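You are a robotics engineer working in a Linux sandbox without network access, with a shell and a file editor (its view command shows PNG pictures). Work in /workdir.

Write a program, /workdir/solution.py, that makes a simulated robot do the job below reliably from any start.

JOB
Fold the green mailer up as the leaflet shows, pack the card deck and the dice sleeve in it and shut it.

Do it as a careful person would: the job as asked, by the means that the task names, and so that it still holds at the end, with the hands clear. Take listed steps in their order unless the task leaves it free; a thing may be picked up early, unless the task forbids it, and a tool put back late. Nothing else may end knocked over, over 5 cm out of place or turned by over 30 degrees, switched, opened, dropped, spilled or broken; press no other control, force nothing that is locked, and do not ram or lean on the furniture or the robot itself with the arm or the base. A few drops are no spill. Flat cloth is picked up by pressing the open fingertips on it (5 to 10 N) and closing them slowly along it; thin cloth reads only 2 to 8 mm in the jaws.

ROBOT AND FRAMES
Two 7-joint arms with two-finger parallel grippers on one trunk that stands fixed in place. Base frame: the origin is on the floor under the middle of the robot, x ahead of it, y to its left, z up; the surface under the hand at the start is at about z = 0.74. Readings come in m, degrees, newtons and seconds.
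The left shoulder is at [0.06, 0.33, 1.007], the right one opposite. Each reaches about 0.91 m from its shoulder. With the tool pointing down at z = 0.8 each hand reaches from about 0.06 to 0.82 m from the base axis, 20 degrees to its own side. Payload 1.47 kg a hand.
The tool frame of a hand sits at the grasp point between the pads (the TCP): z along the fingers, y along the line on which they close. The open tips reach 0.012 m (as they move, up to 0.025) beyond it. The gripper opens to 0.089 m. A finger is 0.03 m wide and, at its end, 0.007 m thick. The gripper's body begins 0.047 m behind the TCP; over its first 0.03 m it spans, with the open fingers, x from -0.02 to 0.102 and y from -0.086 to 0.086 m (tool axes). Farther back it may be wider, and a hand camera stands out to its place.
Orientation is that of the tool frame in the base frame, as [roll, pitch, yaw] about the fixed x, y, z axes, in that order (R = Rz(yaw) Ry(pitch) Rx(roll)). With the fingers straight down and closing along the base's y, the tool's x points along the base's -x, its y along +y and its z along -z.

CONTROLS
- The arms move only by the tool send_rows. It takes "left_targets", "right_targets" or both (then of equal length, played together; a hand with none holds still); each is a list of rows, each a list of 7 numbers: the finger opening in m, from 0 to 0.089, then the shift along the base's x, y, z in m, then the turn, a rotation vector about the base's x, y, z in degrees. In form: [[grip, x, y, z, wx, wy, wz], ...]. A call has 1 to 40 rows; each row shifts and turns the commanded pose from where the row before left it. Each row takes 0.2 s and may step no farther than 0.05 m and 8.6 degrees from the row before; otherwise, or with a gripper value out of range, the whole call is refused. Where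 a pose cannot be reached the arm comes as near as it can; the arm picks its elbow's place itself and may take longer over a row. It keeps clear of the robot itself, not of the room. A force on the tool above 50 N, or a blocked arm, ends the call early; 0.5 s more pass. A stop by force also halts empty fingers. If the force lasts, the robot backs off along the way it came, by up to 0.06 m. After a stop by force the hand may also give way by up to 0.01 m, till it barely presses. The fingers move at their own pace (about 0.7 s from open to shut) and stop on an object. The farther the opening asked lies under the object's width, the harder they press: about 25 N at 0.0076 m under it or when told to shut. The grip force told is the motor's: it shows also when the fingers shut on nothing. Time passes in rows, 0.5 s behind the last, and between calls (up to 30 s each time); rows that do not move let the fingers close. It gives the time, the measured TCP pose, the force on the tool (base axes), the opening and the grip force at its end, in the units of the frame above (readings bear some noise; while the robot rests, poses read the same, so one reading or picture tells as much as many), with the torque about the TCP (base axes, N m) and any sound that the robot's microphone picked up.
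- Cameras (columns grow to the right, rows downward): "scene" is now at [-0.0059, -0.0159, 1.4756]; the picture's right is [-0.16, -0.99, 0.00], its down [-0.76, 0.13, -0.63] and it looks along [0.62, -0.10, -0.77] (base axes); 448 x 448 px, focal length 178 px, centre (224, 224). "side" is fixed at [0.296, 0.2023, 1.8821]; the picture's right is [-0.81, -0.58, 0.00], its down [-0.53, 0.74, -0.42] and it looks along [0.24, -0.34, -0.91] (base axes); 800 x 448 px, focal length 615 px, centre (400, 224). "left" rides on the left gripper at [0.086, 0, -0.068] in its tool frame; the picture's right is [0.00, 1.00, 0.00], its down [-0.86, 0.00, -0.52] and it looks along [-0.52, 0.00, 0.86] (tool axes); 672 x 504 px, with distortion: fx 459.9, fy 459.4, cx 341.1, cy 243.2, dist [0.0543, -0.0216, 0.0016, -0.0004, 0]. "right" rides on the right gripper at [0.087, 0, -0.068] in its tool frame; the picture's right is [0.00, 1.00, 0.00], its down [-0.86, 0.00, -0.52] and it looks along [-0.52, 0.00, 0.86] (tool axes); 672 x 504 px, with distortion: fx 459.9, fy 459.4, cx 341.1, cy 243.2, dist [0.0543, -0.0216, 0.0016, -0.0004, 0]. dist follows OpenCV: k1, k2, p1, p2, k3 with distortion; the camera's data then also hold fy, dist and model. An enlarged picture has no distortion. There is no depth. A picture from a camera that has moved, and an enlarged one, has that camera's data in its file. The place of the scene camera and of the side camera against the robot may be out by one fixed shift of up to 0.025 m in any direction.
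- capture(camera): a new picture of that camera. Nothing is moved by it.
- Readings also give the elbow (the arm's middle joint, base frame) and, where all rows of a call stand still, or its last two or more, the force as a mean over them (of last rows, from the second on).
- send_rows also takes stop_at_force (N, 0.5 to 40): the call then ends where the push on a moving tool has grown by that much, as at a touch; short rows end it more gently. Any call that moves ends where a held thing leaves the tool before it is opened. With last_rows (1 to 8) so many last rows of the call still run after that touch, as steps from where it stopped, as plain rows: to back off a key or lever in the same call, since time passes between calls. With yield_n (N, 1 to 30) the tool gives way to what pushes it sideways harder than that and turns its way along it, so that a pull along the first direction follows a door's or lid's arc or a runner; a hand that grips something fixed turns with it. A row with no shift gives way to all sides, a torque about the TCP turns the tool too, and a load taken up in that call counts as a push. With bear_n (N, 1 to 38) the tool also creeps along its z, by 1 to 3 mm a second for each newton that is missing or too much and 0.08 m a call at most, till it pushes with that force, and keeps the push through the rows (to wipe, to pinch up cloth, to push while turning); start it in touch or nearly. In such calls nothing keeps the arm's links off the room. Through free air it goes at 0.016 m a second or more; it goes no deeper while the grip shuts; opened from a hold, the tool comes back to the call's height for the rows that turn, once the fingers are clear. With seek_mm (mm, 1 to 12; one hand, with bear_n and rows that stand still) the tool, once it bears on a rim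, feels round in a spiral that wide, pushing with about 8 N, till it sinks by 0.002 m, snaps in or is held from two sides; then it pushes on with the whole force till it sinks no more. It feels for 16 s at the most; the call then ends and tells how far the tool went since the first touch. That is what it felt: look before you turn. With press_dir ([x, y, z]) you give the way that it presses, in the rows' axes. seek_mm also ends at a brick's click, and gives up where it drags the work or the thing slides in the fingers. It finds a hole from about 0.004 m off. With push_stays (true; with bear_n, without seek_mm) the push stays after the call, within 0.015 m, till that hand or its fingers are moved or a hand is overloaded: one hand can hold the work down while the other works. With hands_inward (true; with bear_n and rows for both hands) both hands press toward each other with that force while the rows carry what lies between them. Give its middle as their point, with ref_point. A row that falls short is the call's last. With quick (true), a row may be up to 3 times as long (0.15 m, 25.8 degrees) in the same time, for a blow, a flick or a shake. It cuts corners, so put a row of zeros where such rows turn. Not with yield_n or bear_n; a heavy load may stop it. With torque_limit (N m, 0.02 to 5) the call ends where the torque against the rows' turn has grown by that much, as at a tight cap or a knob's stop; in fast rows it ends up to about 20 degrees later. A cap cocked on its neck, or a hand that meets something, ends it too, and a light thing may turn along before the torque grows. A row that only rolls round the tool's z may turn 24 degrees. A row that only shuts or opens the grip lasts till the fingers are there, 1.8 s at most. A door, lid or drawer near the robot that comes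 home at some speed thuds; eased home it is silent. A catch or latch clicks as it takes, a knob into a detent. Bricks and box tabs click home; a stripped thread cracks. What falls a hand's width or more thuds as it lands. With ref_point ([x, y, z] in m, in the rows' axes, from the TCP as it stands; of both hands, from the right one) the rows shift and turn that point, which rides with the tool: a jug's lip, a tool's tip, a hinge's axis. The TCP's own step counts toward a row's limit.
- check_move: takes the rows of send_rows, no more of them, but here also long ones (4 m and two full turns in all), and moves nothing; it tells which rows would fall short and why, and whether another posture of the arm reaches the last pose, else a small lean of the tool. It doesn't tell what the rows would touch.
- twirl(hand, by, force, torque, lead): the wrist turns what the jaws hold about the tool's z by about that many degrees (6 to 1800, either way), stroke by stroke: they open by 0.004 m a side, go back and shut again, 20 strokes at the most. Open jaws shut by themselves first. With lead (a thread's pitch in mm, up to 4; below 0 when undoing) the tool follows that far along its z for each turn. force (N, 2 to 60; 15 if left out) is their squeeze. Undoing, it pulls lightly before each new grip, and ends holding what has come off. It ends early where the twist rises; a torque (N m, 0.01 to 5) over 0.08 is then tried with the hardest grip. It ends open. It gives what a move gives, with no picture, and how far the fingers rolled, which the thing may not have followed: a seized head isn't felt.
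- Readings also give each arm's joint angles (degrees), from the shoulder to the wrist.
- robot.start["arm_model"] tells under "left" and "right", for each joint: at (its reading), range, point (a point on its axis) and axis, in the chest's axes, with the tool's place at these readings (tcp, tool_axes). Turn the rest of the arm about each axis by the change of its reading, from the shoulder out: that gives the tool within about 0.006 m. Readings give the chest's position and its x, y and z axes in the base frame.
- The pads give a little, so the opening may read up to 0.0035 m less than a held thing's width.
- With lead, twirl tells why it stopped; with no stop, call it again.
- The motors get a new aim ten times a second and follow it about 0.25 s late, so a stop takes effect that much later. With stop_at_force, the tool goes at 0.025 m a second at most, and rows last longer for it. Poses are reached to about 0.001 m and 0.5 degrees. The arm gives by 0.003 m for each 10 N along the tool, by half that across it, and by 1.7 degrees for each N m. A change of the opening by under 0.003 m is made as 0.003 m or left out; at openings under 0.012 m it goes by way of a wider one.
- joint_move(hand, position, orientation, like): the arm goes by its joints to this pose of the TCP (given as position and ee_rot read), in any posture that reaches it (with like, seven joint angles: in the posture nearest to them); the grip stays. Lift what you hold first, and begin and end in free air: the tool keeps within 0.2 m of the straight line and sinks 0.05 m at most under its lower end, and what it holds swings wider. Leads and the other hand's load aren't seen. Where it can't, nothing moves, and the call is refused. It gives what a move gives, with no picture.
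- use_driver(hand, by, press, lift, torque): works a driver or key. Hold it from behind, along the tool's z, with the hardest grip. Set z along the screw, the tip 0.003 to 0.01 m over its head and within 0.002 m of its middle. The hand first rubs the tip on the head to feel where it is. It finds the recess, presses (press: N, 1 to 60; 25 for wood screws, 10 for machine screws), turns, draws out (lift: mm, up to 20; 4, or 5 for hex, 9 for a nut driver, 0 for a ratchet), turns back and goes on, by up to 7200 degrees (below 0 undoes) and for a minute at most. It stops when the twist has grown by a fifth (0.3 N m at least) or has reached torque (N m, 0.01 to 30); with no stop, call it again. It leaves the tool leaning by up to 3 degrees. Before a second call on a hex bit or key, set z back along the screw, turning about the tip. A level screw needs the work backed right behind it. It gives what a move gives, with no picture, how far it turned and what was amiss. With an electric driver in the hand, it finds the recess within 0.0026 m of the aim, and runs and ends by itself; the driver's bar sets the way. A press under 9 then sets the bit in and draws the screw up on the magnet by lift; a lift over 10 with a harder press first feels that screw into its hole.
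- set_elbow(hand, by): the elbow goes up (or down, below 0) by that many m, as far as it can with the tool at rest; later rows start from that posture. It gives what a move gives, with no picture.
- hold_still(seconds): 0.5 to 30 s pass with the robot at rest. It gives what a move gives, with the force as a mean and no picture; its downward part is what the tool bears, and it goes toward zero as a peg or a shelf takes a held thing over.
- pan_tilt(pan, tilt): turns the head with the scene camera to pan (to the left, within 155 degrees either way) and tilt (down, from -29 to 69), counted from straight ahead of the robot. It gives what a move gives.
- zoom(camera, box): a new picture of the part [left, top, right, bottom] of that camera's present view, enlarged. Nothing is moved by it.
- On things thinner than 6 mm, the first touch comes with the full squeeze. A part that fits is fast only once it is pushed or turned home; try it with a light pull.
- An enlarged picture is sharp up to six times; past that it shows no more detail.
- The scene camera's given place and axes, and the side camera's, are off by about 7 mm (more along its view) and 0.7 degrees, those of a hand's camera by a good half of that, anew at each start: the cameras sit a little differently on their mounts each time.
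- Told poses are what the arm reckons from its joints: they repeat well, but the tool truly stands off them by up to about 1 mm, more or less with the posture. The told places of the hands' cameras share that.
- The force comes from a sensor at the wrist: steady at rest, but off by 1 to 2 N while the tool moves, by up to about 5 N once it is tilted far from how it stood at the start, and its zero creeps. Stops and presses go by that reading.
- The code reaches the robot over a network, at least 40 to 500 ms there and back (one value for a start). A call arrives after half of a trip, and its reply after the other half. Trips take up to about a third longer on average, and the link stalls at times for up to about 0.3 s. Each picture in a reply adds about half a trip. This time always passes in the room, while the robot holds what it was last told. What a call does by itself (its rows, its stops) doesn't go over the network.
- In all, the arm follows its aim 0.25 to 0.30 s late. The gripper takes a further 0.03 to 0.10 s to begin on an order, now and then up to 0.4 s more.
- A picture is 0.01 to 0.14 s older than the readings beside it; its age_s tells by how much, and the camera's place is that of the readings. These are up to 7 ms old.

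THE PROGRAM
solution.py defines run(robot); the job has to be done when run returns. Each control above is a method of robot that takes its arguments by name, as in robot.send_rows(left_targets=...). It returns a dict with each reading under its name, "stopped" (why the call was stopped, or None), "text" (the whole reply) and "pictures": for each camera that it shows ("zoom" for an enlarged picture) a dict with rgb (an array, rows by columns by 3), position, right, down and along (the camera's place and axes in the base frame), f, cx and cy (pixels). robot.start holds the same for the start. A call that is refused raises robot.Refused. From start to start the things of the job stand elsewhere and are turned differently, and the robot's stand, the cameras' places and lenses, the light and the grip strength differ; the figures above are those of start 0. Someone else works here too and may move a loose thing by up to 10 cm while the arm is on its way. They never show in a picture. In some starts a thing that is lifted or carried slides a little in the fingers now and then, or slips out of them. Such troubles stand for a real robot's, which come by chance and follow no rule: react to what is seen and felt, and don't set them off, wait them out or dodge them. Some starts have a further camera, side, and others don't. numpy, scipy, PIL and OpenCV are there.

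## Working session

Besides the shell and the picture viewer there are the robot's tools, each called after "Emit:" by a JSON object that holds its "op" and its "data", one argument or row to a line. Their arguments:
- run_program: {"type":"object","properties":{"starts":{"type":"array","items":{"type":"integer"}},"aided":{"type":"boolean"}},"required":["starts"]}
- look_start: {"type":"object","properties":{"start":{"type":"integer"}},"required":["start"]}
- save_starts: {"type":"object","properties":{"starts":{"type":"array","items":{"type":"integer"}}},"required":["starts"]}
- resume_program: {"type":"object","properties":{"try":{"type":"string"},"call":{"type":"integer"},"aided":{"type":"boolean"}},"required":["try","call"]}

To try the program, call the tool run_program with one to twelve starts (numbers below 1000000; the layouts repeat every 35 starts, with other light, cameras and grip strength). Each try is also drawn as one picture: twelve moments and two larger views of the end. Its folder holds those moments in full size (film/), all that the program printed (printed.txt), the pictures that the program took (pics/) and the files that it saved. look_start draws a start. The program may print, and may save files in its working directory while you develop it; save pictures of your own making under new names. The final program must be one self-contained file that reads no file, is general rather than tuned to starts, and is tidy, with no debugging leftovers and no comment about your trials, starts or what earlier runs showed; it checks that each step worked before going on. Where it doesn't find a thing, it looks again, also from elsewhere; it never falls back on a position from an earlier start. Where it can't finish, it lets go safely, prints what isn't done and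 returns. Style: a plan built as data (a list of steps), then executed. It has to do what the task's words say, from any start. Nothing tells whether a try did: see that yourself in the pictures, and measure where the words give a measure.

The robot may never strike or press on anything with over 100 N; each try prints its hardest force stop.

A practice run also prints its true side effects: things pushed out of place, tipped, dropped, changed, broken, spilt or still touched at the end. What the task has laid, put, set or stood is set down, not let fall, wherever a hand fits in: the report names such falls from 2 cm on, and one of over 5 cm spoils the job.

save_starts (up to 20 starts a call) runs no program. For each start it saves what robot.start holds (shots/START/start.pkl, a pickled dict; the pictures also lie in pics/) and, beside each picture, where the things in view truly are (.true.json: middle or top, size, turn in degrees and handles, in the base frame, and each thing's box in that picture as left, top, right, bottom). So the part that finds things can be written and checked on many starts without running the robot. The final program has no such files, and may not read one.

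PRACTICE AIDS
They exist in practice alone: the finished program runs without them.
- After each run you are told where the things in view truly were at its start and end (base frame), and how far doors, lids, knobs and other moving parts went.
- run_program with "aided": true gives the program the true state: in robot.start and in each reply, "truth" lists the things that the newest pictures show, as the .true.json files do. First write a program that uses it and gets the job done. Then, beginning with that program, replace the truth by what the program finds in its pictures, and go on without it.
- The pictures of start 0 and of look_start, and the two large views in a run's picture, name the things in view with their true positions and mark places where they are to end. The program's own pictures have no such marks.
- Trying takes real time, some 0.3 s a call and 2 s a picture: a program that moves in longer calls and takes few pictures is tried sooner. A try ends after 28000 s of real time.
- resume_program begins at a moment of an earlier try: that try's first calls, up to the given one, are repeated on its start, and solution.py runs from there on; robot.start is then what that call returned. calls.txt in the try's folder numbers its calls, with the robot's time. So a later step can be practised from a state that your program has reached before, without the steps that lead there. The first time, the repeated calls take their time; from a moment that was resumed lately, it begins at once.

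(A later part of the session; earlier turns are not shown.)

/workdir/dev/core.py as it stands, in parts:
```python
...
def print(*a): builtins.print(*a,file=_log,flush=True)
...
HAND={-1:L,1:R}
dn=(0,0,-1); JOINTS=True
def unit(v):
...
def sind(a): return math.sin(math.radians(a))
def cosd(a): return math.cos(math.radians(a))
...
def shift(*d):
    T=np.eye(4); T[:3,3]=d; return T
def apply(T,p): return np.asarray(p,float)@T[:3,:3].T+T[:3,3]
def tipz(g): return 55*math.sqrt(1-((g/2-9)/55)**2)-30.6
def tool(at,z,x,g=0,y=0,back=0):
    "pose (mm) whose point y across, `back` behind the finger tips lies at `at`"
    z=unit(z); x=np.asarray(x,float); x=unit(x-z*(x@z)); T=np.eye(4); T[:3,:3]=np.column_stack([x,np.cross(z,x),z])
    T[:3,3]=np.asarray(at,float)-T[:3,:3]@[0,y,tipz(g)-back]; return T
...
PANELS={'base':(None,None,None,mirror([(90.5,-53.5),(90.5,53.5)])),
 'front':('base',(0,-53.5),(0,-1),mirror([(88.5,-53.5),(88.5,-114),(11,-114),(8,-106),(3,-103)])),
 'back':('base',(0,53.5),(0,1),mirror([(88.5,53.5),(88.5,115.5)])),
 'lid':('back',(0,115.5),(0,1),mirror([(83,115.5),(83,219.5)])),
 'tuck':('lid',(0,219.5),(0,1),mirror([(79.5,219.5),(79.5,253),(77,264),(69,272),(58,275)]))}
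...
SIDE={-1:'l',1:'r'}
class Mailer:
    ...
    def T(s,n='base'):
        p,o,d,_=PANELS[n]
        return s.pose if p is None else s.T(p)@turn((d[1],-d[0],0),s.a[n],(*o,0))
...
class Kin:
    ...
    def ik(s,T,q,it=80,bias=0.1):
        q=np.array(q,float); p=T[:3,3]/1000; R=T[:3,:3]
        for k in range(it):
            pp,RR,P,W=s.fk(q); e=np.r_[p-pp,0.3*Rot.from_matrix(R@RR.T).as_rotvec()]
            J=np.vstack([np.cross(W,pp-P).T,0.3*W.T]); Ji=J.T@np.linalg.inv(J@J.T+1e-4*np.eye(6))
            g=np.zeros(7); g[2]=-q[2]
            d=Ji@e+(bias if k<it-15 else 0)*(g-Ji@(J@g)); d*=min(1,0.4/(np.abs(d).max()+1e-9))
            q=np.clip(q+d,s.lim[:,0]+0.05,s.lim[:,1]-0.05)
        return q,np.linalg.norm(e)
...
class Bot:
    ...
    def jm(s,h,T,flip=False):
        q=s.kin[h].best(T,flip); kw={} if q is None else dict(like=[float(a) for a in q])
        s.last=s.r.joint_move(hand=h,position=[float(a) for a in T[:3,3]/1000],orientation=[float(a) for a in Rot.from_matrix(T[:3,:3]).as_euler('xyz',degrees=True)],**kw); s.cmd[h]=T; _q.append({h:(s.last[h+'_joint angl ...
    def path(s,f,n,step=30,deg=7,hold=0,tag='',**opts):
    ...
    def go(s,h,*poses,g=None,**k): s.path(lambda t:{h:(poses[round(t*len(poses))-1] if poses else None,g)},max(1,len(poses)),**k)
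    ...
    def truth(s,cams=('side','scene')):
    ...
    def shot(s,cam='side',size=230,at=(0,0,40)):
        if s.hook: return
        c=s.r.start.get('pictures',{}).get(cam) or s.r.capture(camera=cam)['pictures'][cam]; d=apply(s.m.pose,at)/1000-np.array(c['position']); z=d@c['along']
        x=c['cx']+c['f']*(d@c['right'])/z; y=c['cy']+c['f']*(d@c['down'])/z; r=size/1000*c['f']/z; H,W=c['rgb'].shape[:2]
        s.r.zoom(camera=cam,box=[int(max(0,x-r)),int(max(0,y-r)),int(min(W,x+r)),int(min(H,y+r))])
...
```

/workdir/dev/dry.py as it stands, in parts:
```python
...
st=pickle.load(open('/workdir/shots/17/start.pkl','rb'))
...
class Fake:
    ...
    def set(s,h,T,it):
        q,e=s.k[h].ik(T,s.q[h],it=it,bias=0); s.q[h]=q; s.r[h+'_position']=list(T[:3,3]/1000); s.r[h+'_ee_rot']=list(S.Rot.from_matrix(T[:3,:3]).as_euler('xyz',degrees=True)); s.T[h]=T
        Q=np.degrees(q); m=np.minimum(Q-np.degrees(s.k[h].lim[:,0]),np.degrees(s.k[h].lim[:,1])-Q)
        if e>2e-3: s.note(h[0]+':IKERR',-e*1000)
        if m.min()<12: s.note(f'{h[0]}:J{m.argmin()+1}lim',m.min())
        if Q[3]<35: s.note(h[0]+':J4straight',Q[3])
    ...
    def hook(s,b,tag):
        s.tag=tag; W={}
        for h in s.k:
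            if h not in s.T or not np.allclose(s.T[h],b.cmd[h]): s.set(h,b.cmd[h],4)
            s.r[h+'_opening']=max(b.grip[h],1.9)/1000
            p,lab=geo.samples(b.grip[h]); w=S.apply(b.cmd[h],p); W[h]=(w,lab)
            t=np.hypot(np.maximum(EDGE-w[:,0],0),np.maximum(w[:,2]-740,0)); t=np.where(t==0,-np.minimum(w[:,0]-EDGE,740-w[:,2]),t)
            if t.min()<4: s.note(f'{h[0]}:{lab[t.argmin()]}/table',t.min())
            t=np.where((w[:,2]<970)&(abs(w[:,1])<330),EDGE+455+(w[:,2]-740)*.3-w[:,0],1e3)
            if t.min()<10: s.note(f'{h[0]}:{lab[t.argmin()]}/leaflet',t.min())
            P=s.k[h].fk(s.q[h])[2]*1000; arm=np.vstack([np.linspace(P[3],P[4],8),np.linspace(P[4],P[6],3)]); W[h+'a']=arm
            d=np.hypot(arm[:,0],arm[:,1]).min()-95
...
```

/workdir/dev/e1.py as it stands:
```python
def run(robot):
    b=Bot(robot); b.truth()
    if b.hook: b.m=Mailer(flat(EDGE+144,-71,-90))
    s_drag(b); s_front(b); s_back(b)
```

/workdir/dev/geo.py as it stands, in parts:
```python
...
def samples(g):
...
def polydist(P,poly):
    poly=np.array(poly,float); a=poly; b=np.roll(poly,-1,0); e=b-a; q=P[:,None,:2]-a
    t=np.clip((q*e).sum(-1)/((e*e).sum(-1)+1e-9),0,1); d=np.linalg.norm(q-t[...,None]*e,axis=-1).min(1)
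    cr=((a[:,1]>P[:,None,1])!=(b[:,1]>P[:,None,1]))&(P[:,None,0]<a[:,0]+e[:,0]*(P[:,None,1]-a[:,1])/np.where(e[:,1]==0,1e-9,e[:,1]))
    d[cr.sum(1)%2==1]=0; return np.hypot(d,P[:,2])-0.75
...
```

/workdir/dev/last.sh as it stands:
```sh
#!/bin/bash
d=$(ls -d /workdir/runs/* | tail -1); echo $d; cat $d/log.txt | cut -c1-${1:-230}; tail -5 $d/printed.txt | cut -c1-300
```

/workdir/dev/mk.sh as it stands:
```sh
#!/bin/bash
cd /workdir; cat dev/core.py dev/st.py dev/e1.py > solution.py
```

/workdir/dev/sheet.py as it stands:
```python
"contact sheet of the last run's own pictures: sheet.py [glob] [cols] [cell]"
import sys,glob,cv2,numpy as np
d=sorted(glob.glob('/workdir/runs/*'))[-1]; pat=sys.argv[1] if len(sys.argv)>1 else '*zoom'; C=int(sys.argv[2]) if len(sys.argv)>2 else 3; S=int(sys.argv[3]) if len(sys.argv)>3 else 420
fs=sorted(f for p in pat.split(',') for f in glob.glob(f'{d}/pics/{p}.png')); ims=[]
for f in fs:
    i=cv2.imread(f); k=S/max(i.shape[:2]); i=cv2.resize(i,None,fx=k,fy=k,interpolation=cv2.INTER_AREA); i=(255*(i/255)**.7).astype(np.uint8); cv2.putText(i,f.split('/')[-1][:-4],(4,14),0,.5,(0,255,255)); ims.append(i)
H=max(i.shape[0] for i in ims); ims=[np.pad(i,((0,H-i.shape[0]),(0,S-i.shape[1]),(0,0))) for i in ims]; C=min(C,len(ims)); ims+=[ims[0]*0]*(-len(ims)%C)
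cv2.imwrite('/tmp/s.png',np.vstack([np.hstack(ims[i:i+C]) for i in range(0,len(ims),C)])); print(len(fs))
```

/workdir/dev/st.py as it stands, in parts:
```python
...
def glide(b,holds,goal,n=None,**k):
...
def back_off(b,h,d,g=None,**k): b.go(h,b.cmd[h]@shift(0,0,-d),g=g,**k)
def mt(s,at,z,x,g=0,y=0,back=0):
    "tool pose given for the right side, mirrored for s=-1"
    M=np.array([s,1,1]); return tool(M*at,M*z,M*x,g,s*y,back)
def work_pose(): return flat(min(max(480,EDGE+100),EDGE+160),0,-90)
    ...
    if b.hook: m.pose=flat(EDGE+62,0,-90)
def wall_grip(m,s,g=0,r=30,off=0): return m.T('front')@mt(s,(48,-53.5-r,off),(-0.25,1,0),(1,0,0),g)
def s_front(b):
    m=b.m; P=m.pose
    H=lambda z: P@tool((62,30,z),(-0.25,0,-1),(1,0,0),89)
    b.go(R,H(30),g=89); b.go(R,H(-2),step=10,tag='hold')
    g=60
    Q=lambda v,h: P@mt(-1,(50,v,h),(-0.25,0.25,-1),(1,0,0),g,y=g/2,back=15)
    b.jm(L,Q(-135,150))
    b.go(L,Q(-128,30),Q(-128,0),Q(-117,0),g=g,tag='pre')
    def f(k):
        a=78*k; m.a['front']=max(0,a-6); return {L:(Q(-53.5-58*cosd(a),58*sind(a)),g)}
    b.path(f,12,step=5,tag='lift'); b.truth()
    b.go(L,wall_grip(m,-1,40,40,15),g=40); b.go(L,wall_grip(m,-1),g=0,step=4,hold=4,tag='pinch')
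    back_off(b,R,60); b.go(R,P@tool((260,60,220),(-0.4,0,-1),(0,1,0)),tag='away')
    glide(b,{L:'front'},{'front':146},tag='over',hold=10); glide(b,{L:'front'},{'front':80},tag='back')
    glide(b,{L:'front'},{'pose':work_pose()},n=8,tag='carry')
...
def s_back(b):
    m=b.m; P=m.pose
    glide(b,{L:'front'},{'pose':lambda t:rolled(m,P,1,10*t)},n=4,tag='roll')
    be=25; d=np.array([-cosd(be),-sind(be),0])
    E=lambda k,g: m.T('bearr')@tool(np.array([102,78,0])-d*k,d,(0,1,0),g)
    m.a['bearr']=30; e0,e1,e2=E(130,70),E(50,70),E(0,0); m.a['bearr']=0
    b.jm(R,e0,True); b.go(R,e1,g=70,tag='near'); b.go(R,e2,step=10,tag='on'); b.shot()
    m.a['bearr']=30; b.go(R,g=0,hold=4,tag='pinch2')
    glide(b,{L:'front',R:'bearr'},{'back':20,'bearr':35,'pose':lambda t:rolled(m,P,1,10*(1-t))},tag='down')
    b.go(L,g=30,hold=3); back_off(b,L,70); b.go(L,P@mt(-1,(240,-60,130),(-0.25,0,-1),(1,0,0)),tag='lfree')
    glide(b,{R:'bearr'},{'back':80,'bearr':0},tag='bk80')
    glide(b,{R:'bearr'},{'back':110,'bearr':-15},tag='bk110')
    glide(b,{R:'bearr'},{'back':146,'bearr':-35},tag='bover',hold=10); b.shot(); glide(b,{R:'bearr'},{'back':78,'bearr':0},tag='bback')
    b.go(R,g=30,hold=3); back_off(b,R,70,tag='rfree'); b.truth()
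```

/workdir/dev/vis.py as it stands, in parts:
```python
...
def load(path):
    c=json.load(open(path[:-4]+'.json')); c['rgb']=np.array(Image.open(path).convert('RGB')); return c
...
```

Emit:
{"op": "run_program", "data": {
  "starts": [17],
  "aided": true
}}

```text
start 17: the program ran to its end; ended at 91 s after 42 calls; force stops 0; side effects: none; picture: runs/014_start17/film.png
truly, at the start (base frame, m): green mailer middle [0.474, -0.071, 0.741], turned -90.0 degrees; card deck middle [0.562, 0.214, 0.749], turned 42.0 degrees; green mailer inside top [0.478, -0.071, 0.742], turned -90.0 degrees; dice sleeve middle [0.578, -0.377, 0.751], turned 0.0 degrees; green mailer left inner wall middle [0.475, 0.117, 0.741], turned to 0.0 degrees (shut 90.0, open 0.0); green mailer left wall top middle [0.475, 0.084, 0.741], turned to 0.0 degrees (shut 90.0, open 0.0); green mailer left outer wall middle [0.475, 0.051, 0.741], turned to -0.0 degrees (shut 90.0, open 0.0); green mailer left front ear middle [0.392, 0.041, 0.741], turned to -0.0 degrees (shut 90.0, open 0.0); green mailer left back ear middle [0.557, 0.041, 0.741], turned to 0.0 degrees (shut 90.0, open 0.0); green mailer right front ear middle [0.391, -0.182, 0.741], turned to -0.0 degrees (shut 90.0, open 0.0); green mailer right wall top middle [0.473, -0.226, 0.741], turned to 0.0 degrees (shut 90.0, open 0.0); green mailer right outer wall middle [0.473, -0.193, 0.741], turned to -0.0 degrees (shut 90.0, open 0.0); green mailer right inner wall middle [0.473, -0.259, 0.741], turned to 0.0 degrees (shut 90.0, open 0.0); green mailer front wall middle [0.39, -0.071, 0.741], turned to 0.0 degrees (shut 90.0, open 0.0); green mailer right back ear middle [0.556, -0.183, 0.741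], turned to 0.0 degrees (shut 90.0, open 0.0); green mailer left lid wing middle [0.643, 0.034, 0.741], turned to 0.0 degrees (shut 90.0, open 0.0)
truly, at the end (base frame, m): green mailer middle [0.484, 0.0, 0.741], turned -90.0 degrees; card deck middle [0.569, 0.219, 0.749], turned 36.0 degrees; green mailer inside top [0.488, 0.0, 0.742], turned -90.0 degrees; dice sleeve middle [0.578, -0.377, 0.751], turned 0.0 degrees; green mailer right inner wall middle [0.485, -0.188, 0.742], turned to 0.0 degrees (shut 90.0, open 0.0); green mailer right wall top middle [0.485, -0.156, 0.742], turned to 0.0 degrees (shut 90.0, open 0.0); green mailer right back ear middle [0.568, -0.112, 0.744], turned to 7.1 degrees (shut 90.0, open 0.0); green mailer right outer wall middle [0.485, -0.122, 0.741], turned to 0.6 degrees (shut 90.0, open 0.0); green mailer right front ear middle [0.425, -0.112, 0.77], turned to -1.2 degrees (shut 90.0, open 0.0); green mailer right lid wing middle [0.654, -0.105, 0.742], turned to 0.9 degrees (shut 90.0, open 0.0); green mailer left inner wall middle [0.484, 0.188, 0.742], turned to 0.3 degrees (shut 90.0, open 0.0); green mailer left front ear middle [0.424, 0.111, 0.77], turned to -1.2 degrees (shut 90.0, open 0.0); green mailer left wall top middle [0.484, 0.155, 0.741], turned to 1.0 degrees (shut 90.0, open 0.0); green mailer back wall middle [0.569, 0.0, 0.741], turned to -0.1 degrees (shut 90.0, open 0.0); green mailer left outer wall middle [0.484, 0.122, 0.741], turned to 0.1 degrees (shut 90.0, open 0.0); green mailer lid middle [0.652, 0.0, 0.741], turned to 0.2 degrees (shut 90.0, open 0.0)
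truly, parts that move: green mailer left inner wall turns from 90 (shut) to 0 (open) degrees: 0 at the start, 0 to 0.3 on the way, 0.3 at the end; green mailer left wall top turns from 90 (shut) to 0 (open) degrees: 0 at the start, 0 to 4.3 on the way, 1 at the end; green mailer left outer wall turns from 90 (shut) to 0 (open) degrees: -0 at the start, -0 to 2.1 on the way, 0.1 at the end; green mailer left front ear turns from 90 (shut) to 0 (open) degrees: -0 at the start, -10.4 to -0 on the way, -1.2 at the end; green mailer left back ear turns from 90 (shut) to 0 (open) degrees: 0 at the start, 0 to 1.4 on the way, 1.4 at the end; green mailer right front ear turns from 90 (shut) to 0 (open) degrees: -0 at the start, -10.4 to -0 on the way, -1.2 at the end; green mailer right wall top turns from 90 (shut) to 0 (open) degrees: 0 at the start, 0 to 0 on the way, 0 at the end; green mailer right outer wall turns from 90 (shut) to 0 (open) degrees: -0 at the start, -0 to 0.6 on the way, 0.6 at the end
```

```bash
cd /workdir; dev/last.sh; python3 dev/sheet.py
```

```text
/workdir/runs/014_start17
  truth [474. -71.] -90.0 
drag      t=15 |r e=[-2  6  7] F=[0.2 3.2 8.1] g=0.0 [36,17,-1,133,0,29,125] box=399,-67,741 y-91 t0 
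  truth [399. -67.] -91.0 
hold      t=20 |r e=[0 1 6] F=[ 1.2 -3.3 13.5] g=89.3 [21,13,6,143,34,20,86] box=400,-67,741 y-91 t0 
pre       t=29 |l e=[2 0 2] F=[ 1.7 -1.3  3.4] g=61.6 [68,15,-19,151,-36,-6,173] box=400,-67,741 y-91 t0 
lift      t=35 |l e=[-1  0  0] F=[ 0.5 -2.1  0.7] g=60.4 [52,7,-3,148,-5,6,140] box=405,-66,741 y-92 t0 front=73
  truth [405. -66.] -92.0 front=72
pinch     t=40 |l e=[0 3 7] F=[-5.1 -0.9 13.1] g=2.3 [74,7,-28,152,-30,-1,163] box=411,-68,741 y-94 t0 front=70
away      t=44 |r e=[ 0  0 -1] F=[-0.3  0.2  0.2] g=88.9 [11,-14,-22,129,18,68,-16] box=413,-68,741 y-92 t0 front=71
over      t=50 |l e=[0 3 5] F=[-2.1  3.3  8.4] g=1.9 [15,53,17,84,24,89,116] box=401,-66,741 y-92 t0 front=146 fearl=-10 fearr=-10
back      t=53 |l e=[2 3 8] F=[-1.3 -1.2 11.2] g=1.9 [38,7,12,149,5,7,132] box=410,-68,741 y-92 t0 front=79
carry     t=55 |l e=[3 2 8] F=[ 2.4 -3.2 10.3] g=1.9 [22,8,16,146,18,9,109] box=483,-4,741 y-90 t0 front=79
roll      t=57 |l e=[0 1 2] F=[1.8 0.5 2.7] g=1.9 [4,7,34,146,58,10,71] box=483,3,757 y-90 t7 front=79 outerl=2 topl=4
near      t=61 |r e=[0 0 0] F=[-0.1 -0.3 -0.4] g=69.5 [-7,48,12,81,37,84,-23] box=482,4,755 y-90 t6 front=80 outerl=2 topl=4
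on        t=62 |r e=[4 3 0] F=[ 4.5  3.7 -1. ] g=71.1 [-5,48,13,86,39,77,-24] box=478,10,749 y-89 t4 front=81 outerl=2 topl=2
pinch2    t=65 |r e=[ 0  0 -1] F=[ 0.7  0.7 -0.6] g=0.0 [-5,48,13,87,39,78,-25] box=482,9,747 y-88 t3 bearr=7 front=78
down      t=68 |l e=[1 2 6] F=[-0.8 -0.9  9.5] g=1.9 [21,8,17,146,18,8,109] |r e=[-1  1  0] F=[-0.5  0.1 -0.4] g=0.0 [-9,41,18,104,47,58,-50] box=485,0,741 y-90 t0 bearr=7 front=79
lfree     t=74 |l e=[-1  0  0] F=[-0.2  0.1 -0.4] g=30.0 [8,-14,-2,146,18,48,84] box=484,0,741 y-90 t0 bearr=7 front=79
bk80      t=77 |r e=[1 1 0] F=[-0.4 -0.1 -0.5] g=0.0 [-27,44,32,114,58,54,-132] box=484,0,741 y-90 t0 bearr=7 front=79
bk110     t=79 |r e=[ 1  0 -1] F=[-0.2  0.  -0.5] g=0.0 [-30,43,36,117,54,49,-162] box=484,0,741 y-90 t0 bearr=7 front=79
bover     t=83 |r e=[1 0 0] F=[-0.2  0.2 -0.4] g=0.0 [-49,48,62,132,25,17,-175] box=484,0,741 y-90 t0 bearr=7 front=79
bback     t=87 |r e=[ 1  1 -1] F=[-0.4  0.1 -0.2] g=0.0 [-46,58,53,116,34,42,-116] box=484,0,741 y-90 t0 bearr=7 front=79
rfree     t=90 |r e=[0 0 0] F=[-0.2 -0.2 -0.3] g=30.0 [-53,53,52,114,31,51,-115] box=484,0,741 y-90 t0 bearr=7
  truth [484.   0.] -90.0 front=80 fearl=-1 topl=1 fearr=-1 bearr=7
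2
```

View /tmp/s.png

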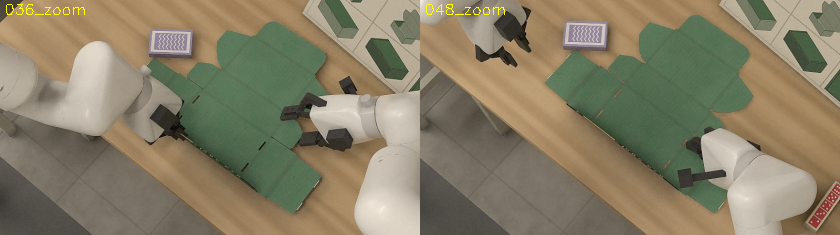

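```bash
cd /workdir; python3 - <<'EOF'
p='/workdir/dev/core.py'; s=open(p).read()
s=s.replace("""J=np.vstack([np.cross(W,pp-P).T,0.3*W.T]); Ji=J.T@np.linalg.inv(J@J.T+1e-4*np.eye(6))
            g=np.zeros(7); g[2]=-q[2]
            d=Ji@e+(bias if k<it-15 else 0)*(g-Ji@(J@g)); d*=min(1,0.4/(np.abs(d).max()+1e-9))""","""J=np.vstack([np.cross(W,pp-P).T,0.3*W.T]); g=np.zeros(7); g[2]=-q[2]
            for _ in range(2):
                Ji=J.T@np.linalg.inv(J@J.T+1e-4*np.eye(6)); d=Ji@e+(bias if k<it-15 else 0)*(g-Ji@(J@g)); d*=min(1,0.4/(np.abs(d).max()+1e-9))
                out=(q+d<s.lim[:,0]+0.02)|(q+d>s.lim[:,1]-0.02)
                if not out.any(): break
                J[:,out]=0; g[out]=0""").replace("s.lim[:,0]+0.05,s.lim[:,1]-0.05","s.lim[:,0]+0.02,s.lim[:,1]-0.02")
s=s.replace("JOINTS=True","JOINTS=False")
open(p,'w').write(s)
p='/workdir/dev/dry.py'; s=open(p).read()
s=s.replace("b.cmd[h],4)","b.cmd[h],10)").replace("if m.min()<12:","if m.min()<5:")
open(p,'w').write(s)
p='/workdir/dev/st.py'; s=open(p).read()
s=s.replace("b.go(L,wall_grip(m,-1,40,40,15),g=40); b.go(L,wall_grip(m,-1),g=0,step=4,hold=4,tag='pinch')","b.go(L,wall_grip(m,-1,40,40,15),g=40); b.go(L,wall_grip(m,-1),g=24,step=6,hold=2); b.go(L,g=0,hold=2,tag='pinch')")
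s=s.replace("r=30,off=0","r=34,off=0")
a=s.index("    be=25;"); z=s.index("    glide(b,{L:'front',R:'bearr'}")
s=s[:a]+"""    be=25; d=np.array([-cosd(be),-sind(be),0])
    m.a['bearr']=30; E=m.T('bearr')@tool((102,78,0),d,(0,1,0)); m.a['bearr']=0
    low=apply(E,[(x,y,tipz(60)) for x in(-15.5,15.5) for y in(-36.5,36.5)])[:,2].min()-742
    S=lambda k,h: shift(*(P[:3,0]*k+[0,0,h-low]))@E
    b.jm(R,S(60,130)); b.go(R,S(45,0),g=60,tag='near'); b.go(R,S(-12,0),step=10,tag='on'); b.shot()
    m.a['bearr']=30; b.go(R,E,g=24,step=8,hold=2,tag='on2'); b.go(R,g=0,hold=2,tag='pinch2')
"""+s[z:]
open(p,'w').write(s)
EOF
dev/mk.sh; python3 dev/dry.py 330 | sed 's/|.*//'
```

```text
3  r:pad-/table=-5 
4 drag r:pad-/table=-5 r:bak/back=3 
7 hold r:pad-/table=-5 
9 pre r:pad-/table=-5 l:J7lim=1 l:pad+/table=-2 
10 lift l:J7lim=1 l:pad+/table=1 r:pad-/table=-5 
11  l:J7lim=4 r:pad-/table=-5 
12  l:J7lim=1 r:pad-/table=-5 
13 pinch r:pad-/table=-5 
21 near r:pad+/table=2 
22 on r:pad+/table=2 r:cam/wingr=2 
31 bover r:J7lim=2 
```

Emit:
{"op": "run_program", "data": {
  "starts": [17],
  "aided": true
}}

```text
start 17: the program ran to its end; ended at 93 s after 44 calls; force stops 0; side effects: none; picture: runs/015_start17/film.png
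truly, at the start (base frame, m): green mailer middle [0.474, -0.071, 0.741], turned -90.0 degrees; card deck middle [0.562, 0.214, 0.749], turned 42.0 degrees; green mailer inside top [0.478, -0.071, 0.742], turned -90.0 degrees; dice sleeve middle [0.578, -0.377, 0.751], turned 0.0 degrees; green mailer left inner wall middle [0.475, 0.117, 0.741], turned to 0.0 degrees (shut 90.0, open 0.0); green mailer left wall top middle [0.475, 0.084, 0.741], turned to 0.0 degrees (shut 90.0, open 0.0); green mailer left outer wall middle [0.475, 0.051, 0.741], turned to -0.0 degrees (shut 90.0, open 0.0); green mailer left front ear middle [0.392, 0.041, 0.741], turned to -0.0 degrees (shut 90.0, open 0.0); green mailer left back ear middle [0.557, 0.041, 0.741], turned to 0.0 degrees (shut 90.0, open 0.0); green mailer right front ear middle [0.391, -0.182, 0.741], turned to -0.0 degrees (shut 90.0, open 0.0); green mailer right wall top middle [0.473, -0.226, 0.741], turned to 0.0 degrees (shut 90.0, open 0.0); green mailer right outer wall middle [0.473, -0.193, 0.741], turned to -0.0 degrees (shut 90.0, open 0.0); green mailer right inner wall middle [0.473, -0.259, 0.741], turned to 0.0 degrees (shut 90.0, open 0.0); green mailer front wall middle [0.39, -0.071, 0.741], turned to 0.0 degrees (shut 90.0, open 0.0); green mailer right back ear middle [0.556, -0.183, 0.741], turned to 0.0 degrees (shut 90.0, open 0.0); green mailer left lid wing middle [0.643, 0.034, 0.741], turned to 0.0 degrees (shut 90.0, open 0.0)
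truly, at the end (base frame, m): green mailer middle [0.48, -0.001, 0.741], turned -91.0 degrees; card deck middle [0.568, 0.217, 0.749], turned 38.0 degrees; green mailer inside top [0.484, -0.001, 0.742], turned -91.0 degrees; dice sleeve middle [0.578, -0.377, 0.751], turned 0.0 degrees; green mailer right back ear middle [0.542, -0.114, 0.769], turned to -8.4 degrees (shut 90.0, open 0.0); green mailer right inner wall middle [0.478, -0.189, 0.742], turned to 0.0 degrees (shut 90.0, open 0.0); green mailer right lid wing middle [0.557, -0.108, 0.854], turned to 0.2 degrees (shut 90.0, open 0.0); green mailer right wall top middle [0.478, -0.157, 0.742], turned to 0.0 degrees (shut 90.0, open 0.0); green mailer right outer wall middle [0.478, -0.123, 0.741], turned to 0.5 degrees (shut 90.0, open 0.0); green mailer right front ear middle [0.419, -0.112, 0.77], turned to -1.2 degrees (shut 90.0, open 0.0); green mailer left inner wall middle [0.483, 0.187, 0.742], turned to 0.9 degrees (shut 90.0, open 0.0); green mailer left front ear middle [0.422, 0.111, 0.77], turned to -1.2 degrees (shut 90.0, open 0.0); green mailer back wall middle [0.54, -0.002, 0.771], turned to 77.4 degrees (shut 90.0, open 0.0); green mailer left wall top middle [0.482, 0.154, 0.741], turned to 0.9 degrees (shut 90.0, open 0.0); green mailer lid middle [0.559, -0.002, 0.853], turned to -0.4 degrees (shut 90.0, open 0.0); green mailer left lid wing middle [0.56, 0.103, 0.854], turned to 1.3 degrees (shut 90.0, open 0.0)
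truly, parts that move: green mailer left inner wall turns from 90 (shut) to 0 (open) degrees: 0 at the start, 0 to 1.8 on the way, 0.9 at the end; green mailer left wall top turns from 90 (shut) to 0 (open) degrees: 0 at the start, 0 to 5.8 on the way, 0.9 at the end; green mailer left outer wall turns from 90 (shut) to 0 (open) degrees: -0 at the start, -0 to 2.1 on the way, 0.6 at the end; green mailer left front ear turns from 90 (shut) to 0 (open) degrees: -0 at the start, -9 to -0 on the way, -1.2 at the end; green mailer left back ear turns from 90 (shut) to 0 (open) degrees: 0 at the start, 0 to 1.4 on the way, 1.4 at the end; green mailer right front ear turns from 90 (shut) to 0 (open) degrees: -0 at the start, -9 to -0 on the way, -1.2 at the end; green mailer right wall top turns from 90 (shut) to 0 (open) degrees: 0 at the start, 0 to 0 on the way, 0 at the end; green mailer right outer wall turns from 90 (shut) to 0 (open) degrees: -0 at the start, -0 to 0.8 on the way, 0.5 at the end
```

```bash
cd /workdir; dev/last.sh; python3 dev/sheet.py
```

```text
/workdir/runs/015_start17
  truth [474. -71.] -90.0 
drag      t=15 |r e=[-1  6  7] F=[ 1.4  2.7 12.2] g=0.0 box=398,-68,741 y-91 t0 
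  truth [395. -68.] -91.0 
hold      t=20 |r e=[0 1 6] F=[ 1.9 -4.6 14.9] g=89.3 box=396,-68,741 y-91 t0 
pre       t=29 |l e=[1 0 1] F=[ 1.3 -1.4  2.4] g=61.6 box=396,-68,741 y-91 t0 
lift      t=35 |l e=[0 0 1] F=[ 1.  -2.2 -0.1] g=60.4 box=400,-67,741 y-92 t0 front=73
  truth [400. -67.] -92.0 front=73
pinch     t=40 |l e=[0 0 1] F=[ 0.9 -2.   0.3] g=1.9 box=400,-67,741 y-92 t0 front=73
away      t=45 |r e=[0 1 0] F=[-0.5  0.3 -0.3] g=88.9 box=401,-67,741 y-92 t0 front=73
over      t=51 |l e=[-1  0  1] F=[-1.1  1.2  1.7] g=1.9 box=400,-67,741 y-92 t0 front=146 fearl=-9 fearr=-9
back      t=54 |l e=[ 0 -1  1] F=[-0.6 -0.5  2.8] g=1.9 box=400,-68,741 y-92 t0 front=80
carry     t=56 |l e=[0 0 1] F=[ 1.6 -1.1  3.2] g=1.9 box=480,-1,741 y-90 t0 front=80
roll      t=58 |l e=[0 0 1] F=[0.5 0.2 2.1] g=1.9 box=480,2,763 y-90 t9 front=80 outerl=2 topl=6
near      t=62 |r e=[0 0 0] F=[-0.2 -0.3 -0.5] g=60.0 box=480,2,763 y-90 t9 front=80 outerl=2 topl=5 innerl=2
on        t=64 |r e=[0 0 0] F=[-0.1 -0.5 -0.5] g=60.0 box=480,2,763 y-90 t9 front=80 outerl=2 topl=5
on2       t=66 |r e=[0 0 0] F=[-0.4 -0.3 -0.9] g=23.9 box=480,3,767 y-90 t10 bearr=10 front=84 outerl=2 topl=5
pinch2    t=68 |r e=[-1  0  0] F=[-0.8 -0.3 -0.5] g=1.9 box=480,2,765 y-90 t9 bearr=30 front=81 outerl=2 topl=5
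down      t=70 |l e=[0 0 1] F=[-0.1 -1.3  3.3] g=1.9 |r e=[0 0 0] F=[-1.2 -0.5  0.2] g=1.9 box=480,-1,741 y-90 t1 bearr=35 front=80 back=20
lfree     t=76 |l e=[0 0 0] F=[-0.2  0.  -0.2] g=30.0 box=480,-1,741 y-90 t0 bearr=35 back=20 front=80
bk80      t=79 |r e=[0 0 0] F=[-0.4 -0.8  2.5] g=1.9 box=481,-1,741 y-90 t0 back=80 front=80
bk110     t=81 |r e=[0 0 0] F=[-0.5  0.  -0.3] g=1.9 box=481,-1,741 y-90 t0 bearr=-15 back=110 front=80
bover     t=85 |r e=[0 0 1] F=[-0.3 -0.4  2.6] g=1.9 box=481,-1,741 y-90 t0 bearr=-35 back=146 front=80
bback     t=88 |r e=[0 1 1] F=[-0.2 -0.3  4.7] g=1.9 box=481,-1,742 y-90 t1 back=78 front=80
rfree     t=92 |r e=[ 0  0 -1] F=[-0.6 -0.3 -0.7] g=30.0 box=480,-1,741 y-91 t0 bearr=-8 back=77
  truth [480.  -1.] -91.0 front=80 back=77 fearl=-1 wingl=1 fearr=-1 bearr=-8
2
```

```bash
cd /workdir
cat > dev/opt_ear.py <<'EOF'
import sys,os; os.chdir('/tmp'); sys.path[:0]=['/workdir/dev']
from core import *; import geo,builtins; print=builtins.print
m=Mailer(np.eye(4)); m.a.update(front=84,back=82)
p,lab=geo.samples(0); fin=np.array([l[:3] in('pad','bak') for l in lab]); k=fin|(np.arange(len(p))%2==0); p,lab,fin=p[k],lab[k],fin[k]
def dist(n,w):
    q=apply(np.linalg.inv(m.T(n)),w); poly=PANELS[n][3]; lo=np.min(poly,0)-25; hi=np.max(poly,0)+25; k=(abs(q[:,2])<25)&(q[:,0]>lo[0])&(q[:,0]<hi[0])&(q[:,1]>lo[1])&(q[:,1]<hi[1])
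    d=np.full(len(w),25.); 
    if k.any(): d[k]=geo.polydist(q[k],poly)
    return d
def place(ear,e,z,x,r,h):
    m.a[ear]=e; sg=1 if ear[0]=='b' else -1
    for off in np.arange(34,0,-1.):
        T=m.T(ear)@tool((88.3+r,sg*(53.5+h),-off),dn,(1,0,0)); at=apply(T,(0,0,tipz(0))); T=tool(at,z,x); w=apply(T,p); d=dist(ear,w)
        if d.min()<0.6: break
    c=apply(np.linalg.inv(m.T(ear)),w[d.argmin()]); worst=[(w[:,2].min(),'table')]
    for n in('front','back','lid','wingr','fearr','bearr'):
        if n!=ear: dd=dist(n,w); worst.append((dd.min(),n+'/'+lab[dd.argmin()]))
    return at,off,lab[d.argmin()],(c[0]-88.3,abs(c[1])-53.5),min(worst)
def show(ear,z,x,r,h,es=(0,30,60,90,120,145,160)):
    print(ear,z,x,r,h)
    for e in es:
        at,off,part,c,w=place(ear,e,z,x,r,h); print(f'  e={e} tip={np.round(at).astype(int)} off={off:.0f} {part} r={c[0]:.0f} h={c[1]:.0f} clear={w[0]:.0f} {w[1]}')
if __name__=='__main__':
    for z,x in(((-.5,.35,-1),(1,0,0)),((-.7,.3,-1),(1,-1,0)),((-.8,.1,-1),(0,-1,0))): show('bearr',z,x,36,18)
    m.a['bearr']=85
    show('fearr',(-.3,0,-1),(1,0,0),36,22)
EOF
python3 dev/opt_ear.py
```

```text
bearr (-0.5, 0.35, -1) (1, 0, 0) 36 18
  e=0 tip=[124  90  13] off=34 ink+ r=44 h=46 clear=2 wingr/sbx
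  e=30 tip=[130  56  18] off=21 pad+ r=46 h=45 clear=8 wingr/body
  e=60 tip=[122  34  21] off=18 pad+ r=37 h=20 clear=11 wingr/ouu-
  e=90 tip=[103  20  23] off=15 pad- r=38 h=24 clear=10 fearr/out+
  e=120 tip=[83 18 23] off=15 pad- r=40 h=27 clear=5 fearr/out+
  e=145 tip=[66 26 22] off=12 pad- r=46 h=27 clear=6 wingr/out-
  e=160 tip=[58 35 21] off=9 bak- r=39 h=34 clear=-1 wingr/ouu-
bearr (-0.7, 0.3, -1) (1, -1, 0) 36 18
  e=0 tip=[124  83  14] off=27 bak+ r=48 h=36 clear=4 table
  e=30 tip=[128  53  18] off=17 bak+ r=47 h=22 clear=8 table
  e=60 tip=[117  31  21] off=12 bak+ r=37 h=33 clear=11 table
  e=90 tip=[101  20  23] off=13 pad+ r=32 h=29 clear=12 table
  e=120 tip=[82 18 23] off=14 pad+ r=38 h=29 clear=13 table
  e=145 tip=[67 24 22] off=14 pad- r=30 h=26 clear=12 table
  e=160 tip=[60 30 22] off=15 pad- r=33 h=26 clear=9 wingr/body
bearr (-0.8, 0.1, -1) (0, -1, 0) 36 18
  e=0 tip=[124  78  15] off=22 pad+ r=47 h=40 clear=-0 wingr/out+
  e=30 tip=[128  54  18] off=18 pad+ r=38 h=19 clear=2 wingr/body
  e=60 tip=[118  32  21] off=14 pad+ r=46 h=19 clear=16 table
  e=90 tip=[95 20 23] off=7 pad+ r=46 h=21 clear=13 wingr/sbx
  e=120 tip=[81 19 23] off=12 pad+ r=26 h=25 clear=3 wingr/sbx
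  e=145 tip=[68 23 23] off=16 pad+ r=32 h=25 clear=-0 wingr/sbx
  e=160 tip=[60 29 22] off=16 pad+ r=36 h=25 clear=-0 wingr/sbx
fearr (-0.3, 0, -1) (1, 0, 0) 36 22
  e=0 tip=[124 -73  20] off=17 bak- r=35 h=52 clear=16 table
  e=30 tip=[128 -53  22] off=17 bak- r=37 h=31 clear=18 table
  e=60 tip=[122 -34  24] off=18 pad- r=35 h=26 clear=20 table
  e=90 tip=[104 -20  26] off=16 pad- r=37 h=26 clear=17 bearr/bak-
  e=120 tip=[ 85 -16  26] off=17 pad+ r=38 h=27 clear=12 bearr/bak-
  e=145 tip=[ 67 -23  25] off=15 bak+ r=35 h=34 clear=14 front/knu+
  e=160 tip=[ 60 -30  25] off=15 bak+ r=39 h=34 clear=8 front/knu+
```

```bash
cd /workdir; cat >> dev/st.py <<'EOF'
def park(b,s,**k): b.go(HAND[s],b.m.pose@mt(s,(240,-50,140),(-0.25,0,-1),(1,0,0)),**k)
def take_wall(b,s,to=86):
    m=b.m; h=HAND[s]
    b.go(h,wall_grip(m,s,0,120),g=40); b.go(h,wall_grip(m,s),step=15,hold=1); b.go(h,g=0,hold=2,tag='take')
    glide(b,{h:'front'},{'front':to},n=2)
def drop_wall(b,s):
    h=HAND[s]; b.go(h,g=25,hold=2); back_off(b,h,70)
def s_ears(b,s):
    m=b.m; P=m.pose; h=HAND[s]
    for ear,sg,z,x,way in(('bear',1,(-.7,.3,-1),(1,-1.2,0),[(175,70,90),(160,88,26),(126,84,22),(128,53,21),(117,31,21),(101,20,22),(82,18,22),(67,24,22),(57,33,22)]),
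                          ('fear',-1,(-.3,0,-1),(1,0,0),[(126,90,110),(126,85,24),(125,73,24),(128,53,24),(122,34,24),(104,20,25),(85,16,25),(67,23,25),(57,33,25)])):
        W=[P@mt(s,(u,sg*v,w),z,x) for u,v,w in way]; n=ear+SIDE[s]
        if sg>0: b.jm(h,shift(0,0,60)@W[0])
        b.go(h,*W[:3],g=0,tag=n); m.a[n]=180
        b.go(h,*W[3:6],step=8,tag='mid'); b.go(h,*W[6:],step=8,hold=8,tag='end'); b.shot()
        b.go(h,P@mt(s,(62,sg*14,24),z,x),P@mt(s,(62,sg*8,100),z,x),tag='out'); m.a[n]=85
EOF
cat > dev/e1.py <<'EOF'
def run(robot):
    b=Bot(robot); b.truth()
    if b.hook: b.m=Mailer(work_pose()); b.m.a.update(front=80,back=80); b.jm(L,b.m.pose@mt(-1,(240,-50,140),(-0.25,0,-1),(1,0,0)))
    take_wall(b,-1); s_ears(b,1); b.truth()
    b.go(R,wall_grip(b.m,1,0,140)@shift(30,0,0)); drop_wall(b,-1); park(b,-1)
    take_wall(b,1); s_ears(b,-1); b.truth(); b.shot()
EOF
dev/mk.sh; python3 dev/dry.py 330 | sed 's/|.*//'
```

```text
11 fearr r:bak/fearr=2 
28 fearl l:bak/fearl=2 
```

Emit:
{"op": "resume_program", "data": {
  "try": "015_start17",
  "call": 44,
  "aided": true
}}

```text
start 17: the program ran to its end; ended at 179 s after 46 calls; force stops 0; side effects: mo box front is still touched; picture: runs/016_start17/film.png
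truly, at the start (base frame, m): green mailer middle [0.474, -0.071, 0.741], turned -90.0 degrees; card deck middle [0.562, 0.214, 0.749], turned 42.0 degrees; green mailer inside top [0.478, -0.071, 0.742], turned -90.0 degrees; dice sleeve middle [0.578, -0.377, 0.751], turned 0.0 degrees; green mailer left inner wall middle [0.475, 0.117, 0.741], turned to 0.0 degrees (shut 90.0, open 0.0); green mailer left wall top middle [0.475, 0.084, 0.741], turned to 0.0 degrees (shut 90.0, open 0.0); green mailer left outer wall middle [0.475, 0.051, 0.741], turned to -0.0 degrees (shut 90.0, open 0.0); green mailer left front ear middle [0.392, 0.041, 0.741], turned to -0.0 degrees (shut 90.0, open 0.0); green mailer left back ear middle [0.557, 0.041, 0.741], turned to 0.0 degrees (shut 90.0, open 0.0); green mailer right front ear middle [0.391, -0.182, 0.741], turned to -0.0 degrees (shut 90.0, open 0.0); green mailer right wall top middle [0.473, -0.226, 0.741], turned to 0.0 degrees (shut 90.0, open 0.0); green mailer right outer wall middle [0.473, -0.193, 0.741], turned to -0.0 degrees (shut 90.0, open 0.0); green mailer right inner wall middle [0.473, -0.259, 0.741], turned to 0.0 degrees (shut 90.0, open 0.0); green mailer front wall middle [0.39, -0.071, 0.741], turned to 0.0 degrees (shut 90.0, open 0.0); green mailer right back ear middle [0.556, -0.183, 0.741], turned to 0.0 degrees (shut 90.0, open 0.0); green mailer left lid wing middle [0.643, 0.034, 0.741], turned to 0.0 degrees (shut 90.0, open 0.0)
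truly, at the end (base frame, m): green mailer middle [0.54, -0.012, 0.743], turned -77.0 degrees; card deck middle [0.615, 0.18, 0.749], turned 12.0 degrees; green mailer inside top [0.544, -0.012, 0.744], turned -77.0 degrees; dice sleeve middle [0.578, -0.377, 0.751], turned 0.0 degrees; green mailer front wall middle [0.486, -0.025, 0.774], turned to 85.4 degrees (shut 90.0, open 0.0); green mailer right front ear middle [0.511, -0.135, 0.771], turned to -1.1 degrees (shut 90.0, open 0.0); green mailer left front ear middle [0.489, 0.065, 0.775], turned to 91.9 degrees (shut 90.0, open 0.0); green mailer left back ear middle [0.564, 0.084, 0.78], turned to 89.3 degrees (shut 90.0, open 0.0); green mailer left lid wing middle [0.606, 0.104, 0.854], turned to 40.2 degrees (shut 90.0, open 0.0); green mailer right outer wall middle [0.568, -0.131, 0.741], turned to 0.8 degrees (shut 90.0, open 0.0); green mailer left outer wall middle [0.512, 0.106, 0.743], turned to -1.8 degrees (shut 90.0, open 0.0); green mailer right wall top middle [0.575, -0.164, 0.741], turned to 0.4 degrees (shut 90.0, open 0.0); green mailer lid middle [0.641, 0.01, 0.845], turned to -1.0 degrees (shut 90.0, open 0.0); green mailer back wall middle [0.605, 0.002, 0.77], turned to 65.0 degrees (shut 90.0, open 0.0); green mailer right back ear middle [0.632, -0.106, 0.766], turned to -6.7 degrees (shut 90.0, open 0.0); green mailer left wall top middle [0.505, 0.139, 0.743], turned to 0.6 degrees (shut 90.0, open 0.0)
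truly, parts that move: green mailer left inner wall turns from 90 (shut) to 0 (open) degrees: 0 at the start, 0 to 1.8 on the way, 0.4 at the end; green mailer left wall top turns from 90 (shut) to 0 (open) degrees: 0 at the start, 0 to 5.9 on the way, 0.6 at the end; green mailer left outer wall turns from 90 (shut) to 0 (open) degrees: -0 at the start, -7.5 to 2.1 on the way, -1.8 at the end; green mailer left front ear turns from 90 (shut) to 0 (open) degrees: -0 at the start, -9 to 163.9 on the way, 91.9 at the end; green mailer left back ear turns from 90 (shut) to 0 (open) degrees: 0 at the start, -1.2 to 161 on the way, 89.3 at the end; green mailer right front ear turns from 90 (shut) to 0 (open) degrees: -0 at the start, -9 to -0 on the way, -1.1 at the end; green mailer right wall top turns from 90 (shut) to 0 (open) degrees: 0 at the start, 0 to 0.4 on the way, 0.4 at the end; green mailer right outer wall turns from 90 (shut) to 0 (open) degrees: -0 at the start, -0 to 1.9 on the way, 0.8 at the end
```

```bash
cd /workdir; dev/last.sh; python3 dev/sheet.py
```

```text
/workdir/runs/016_start17
  truth [480.  -1.] -91.0 back=77 fearl=-1 wingl=1 fearr=-1 bearr=-8
  !!   left n: row 9 (row 9: the arm would meet the robot's body; short by 0.011 m and 3.0 degrees)
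  !!   left n: row 3 (row 3: the arm would meet the robot's body; short by 0.004 m and 1.0 degrees)
take      t=101 |l e=[ 0  1 -1] F=[ 2.5 -3.2  3. ] g=0.0 box=480,-1,741 y-91 t0 bearr=-8 front=80 back=77
bearr     t=113 |r e=[0 0 0] F=[ 0.1  0.  -0.2] g=0.0 box=524,-10,741 y-83 t0 bearr=-8 front=80
mid       t=116 |r e=[ 0 -1  0] F=[ 0.2  0.2 -0.3] g=0.0 box=523,-10,741 y-84 t0 front=75 bearr=-8
end       t=120 |r e=[1 0 1] F=[-0.1 -0.  -0.3] g=0.0 box=523,-10,741 y-84 t0 front=75 bearr=-8 back=74
out       t=122 |r e=[ 1 -1  0] F=[ 0.5 -0.2 -0.2] g=0.0 box=523,-10,741 y-84 t0 front=75 bearr=-8
fearr     t=126 |r e=[ 1 -1 -1] F=[ 0.3  0.  -0.5] g=0.0 box=523,-10,741 y-84 t0 front=75 back=74
mid       t=128 |r e=[0 0 0] F=[ 0.5  0.  -0.3] g=0.0 box=528,-9,741 y-82 t0 front=75 bearr=-8
end       t=132 |r e=[ 0 -1  0] F=[ 0.3  0.1 -0.3] g=0.0 box=532,-6,741 y-80 t0 front=76 back=74 bearr=-8
out       t=135 |r e=[ 0 -1 -1] F=[ 0.2  0.1 -0.3] g=0.0 box=539,-8,741 y-77 t0 front=76 back=73
  truth [539.  -8.] -77.0 front=76 back=73 fearl=1 bearl=-1 wingl=1 fearr=-1 bearr=85
take      t=147 |r e=[ 0 -1  0] F=[ 0.2  0.1 -0. ] g=1.9 box=539,-8,741 y-77 t0 front=76 back=73 bearr=-8
bearl     t=154 |l e=[1 3 6] F=[-0.8 -1.3 10.1] g=0.0 box=538,-8,741 y-77 t0 front=86 back=73 bearr=-8
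mid       t=157 |l e=[-16  12   4] F=[-17.9  10.3   8.6] g=0.0 box=532,-14,744 y-75 t2 bearl=24 outerl=-8 front=91 topl=6 wingl=-5 outerr=2 back=110
end       t=161 |l e=[-1  1  0] F=[-3.4 -0.1  1. ] g=0.0 box=541,-13,743 y-78 t1 bearl=161 front=85 outerl=-2 back=82 wingl=77
out       t=164 |l e=[0 0 0] F=[ 0.3 -0.6  0.6] g=0.0 box=540,-12,743 y-77 t1 front=86 bearl=90 wingl=40 outerl=-2 back=65 bearr=-8
fearl     t=168 |l e=[ 1 -1 -1] F=[-0.  -0.1  0.1] g=0.0 box=540,-13,743 y-77 t1 front=85 outerl=-2 bearl=89 back=65 bearr=-7
mid       t=170 |l e=[ 0  0 -1] F=[-0.8 -0.   0.3] g=0.0 box=540,-13,743 y-77 t1 fearl=83 outerl=-2 front=86 bearl=89 wingl=40 back=65 bearr=-7
end       t=174 |l e=[ 0  0 -1] F=[-0.5  0.3  0.3] g=0.0 box=540,-12,743 y-77 t1 fearl=164 front=86 outerl=-2 bearl=89 back=65 wingl=40 bearr=-7
out       t=177 |l e=[1 0 0] F=[-0.3 -0.   0.1] g=0.0 box=540,-12,743 y-77 t1 front=85 fearl=92 bearl=89 wingl=40 outerl=-2 back=65 bearr=-7
  truth [540. -12.] -77.0 front=85 back=65 lid=-1 fearl=92 bearl=89 outerl=-2 wingl=40 fearr=-1 bearr=-7
5
```

```bash
cd /workdir; sed -n '44,56p' runs/016_start17/calls.txt | cut -c1-250; python3 - <<'EOF'
import pickle,numpy as np
for d in pickle.load(open('/workdir/runs/016_start17/q.pkl','rb')):
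    print({h:(np.round(q).astype(int).tolist(),r and len(r)) for h,(q,r) in d.items()})
EOF
```

```text
44 92.9 s capture
45 93.4 s capture
46 93.8 s capture
47 97.6 s send_rows
48 99.0 s send_rows
49 100.8 s send_rows
50 105.0 s send_rows
51 110.4 s joint_move
52 112.6 s send_rows
53 115.6 s send_rows
54 119.7 s send_rows
55 120.0 s capture
56 120.5 s zoom
{'left': ([90, 44, -18, 173, 40, -74, 136], 13)}
{'left': ([92, 61, -14, 159, 54, -80, 137], 8)}
{'left': ([92, 61, -14, 159, 54, -80, 137], 3)}
{'left': ([80, 32, -63, 118, 50, 68, 80], 14)}
{'right': ([-3, 2, 10, 133, 56, 39, 111], None)}
{'right': ([1, 24, 15, 127, 75, 24, 92], 7)}
{'right': ([3, 17, 20, 136, 89, 20, 83], 11)}
{'right': ([7, 21, 22, 130, 89, 16, 87], 16)}
{'right': ([7, 4, 22, 139, 74, 21, 108], 4)}
{'right': ([6, 5, 21, 149, 36, 23, 85], 13)}
{'right': ([8, 13, 18, 138, 27, 25, 92], 9)}
{'right': ([13, 15, 18, 136, 25, 23, 99], 16)}
{'right': ([12, 7, 16, 130, 21, 37, 102], 4)}
{'right': ([11, -4, 15, 141, 25, 28, 81], 3)}
{'left': ([79, 32, -62, 118, 50, 68, 80], 3)}
{'left': ([79, 27, -67, 113, 42, 75, 84], 3)}
{'left': ([125, 29, -118, 142, 47, 59, 79], 4)}
{'right': ([13, -1, 18, 140, 23, 25, 86], 2)}
{'right': ([13, 15, 18, 138, 25, 12, 81], 7)}
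{'right': ([13, 15, 18, 138, 25, 12, 81], 3)}
{'right': ([15, 19, 13, 127, 18, 29, 88], 2)}
{'left': ([16, 2, -5, 134, 60, 29, 120], None)}
{'left': ([13, 25, 5, 123, 88, 19, 94], 7)}
{'left': ([16, 20, 9, 130, 102, 14, 84], 11)}
{'left': ([19, 26, 11, 122, 99, 11, 90], 16)}
{'left': ([20, 10, 12, 132, 78, 12, 115], 4)}
{'left': ([20, 10, 10, 143, 34, 19, 101], 13)}
{'left': ([20, 17, 7, 131, 29, 24, 103], 9)}
{'left': ([25, 20, 6, 128, 26, 23, 110], 16)}
{'left': ([25, 13, 3, 122, 21, 35, 114], 4)}
```

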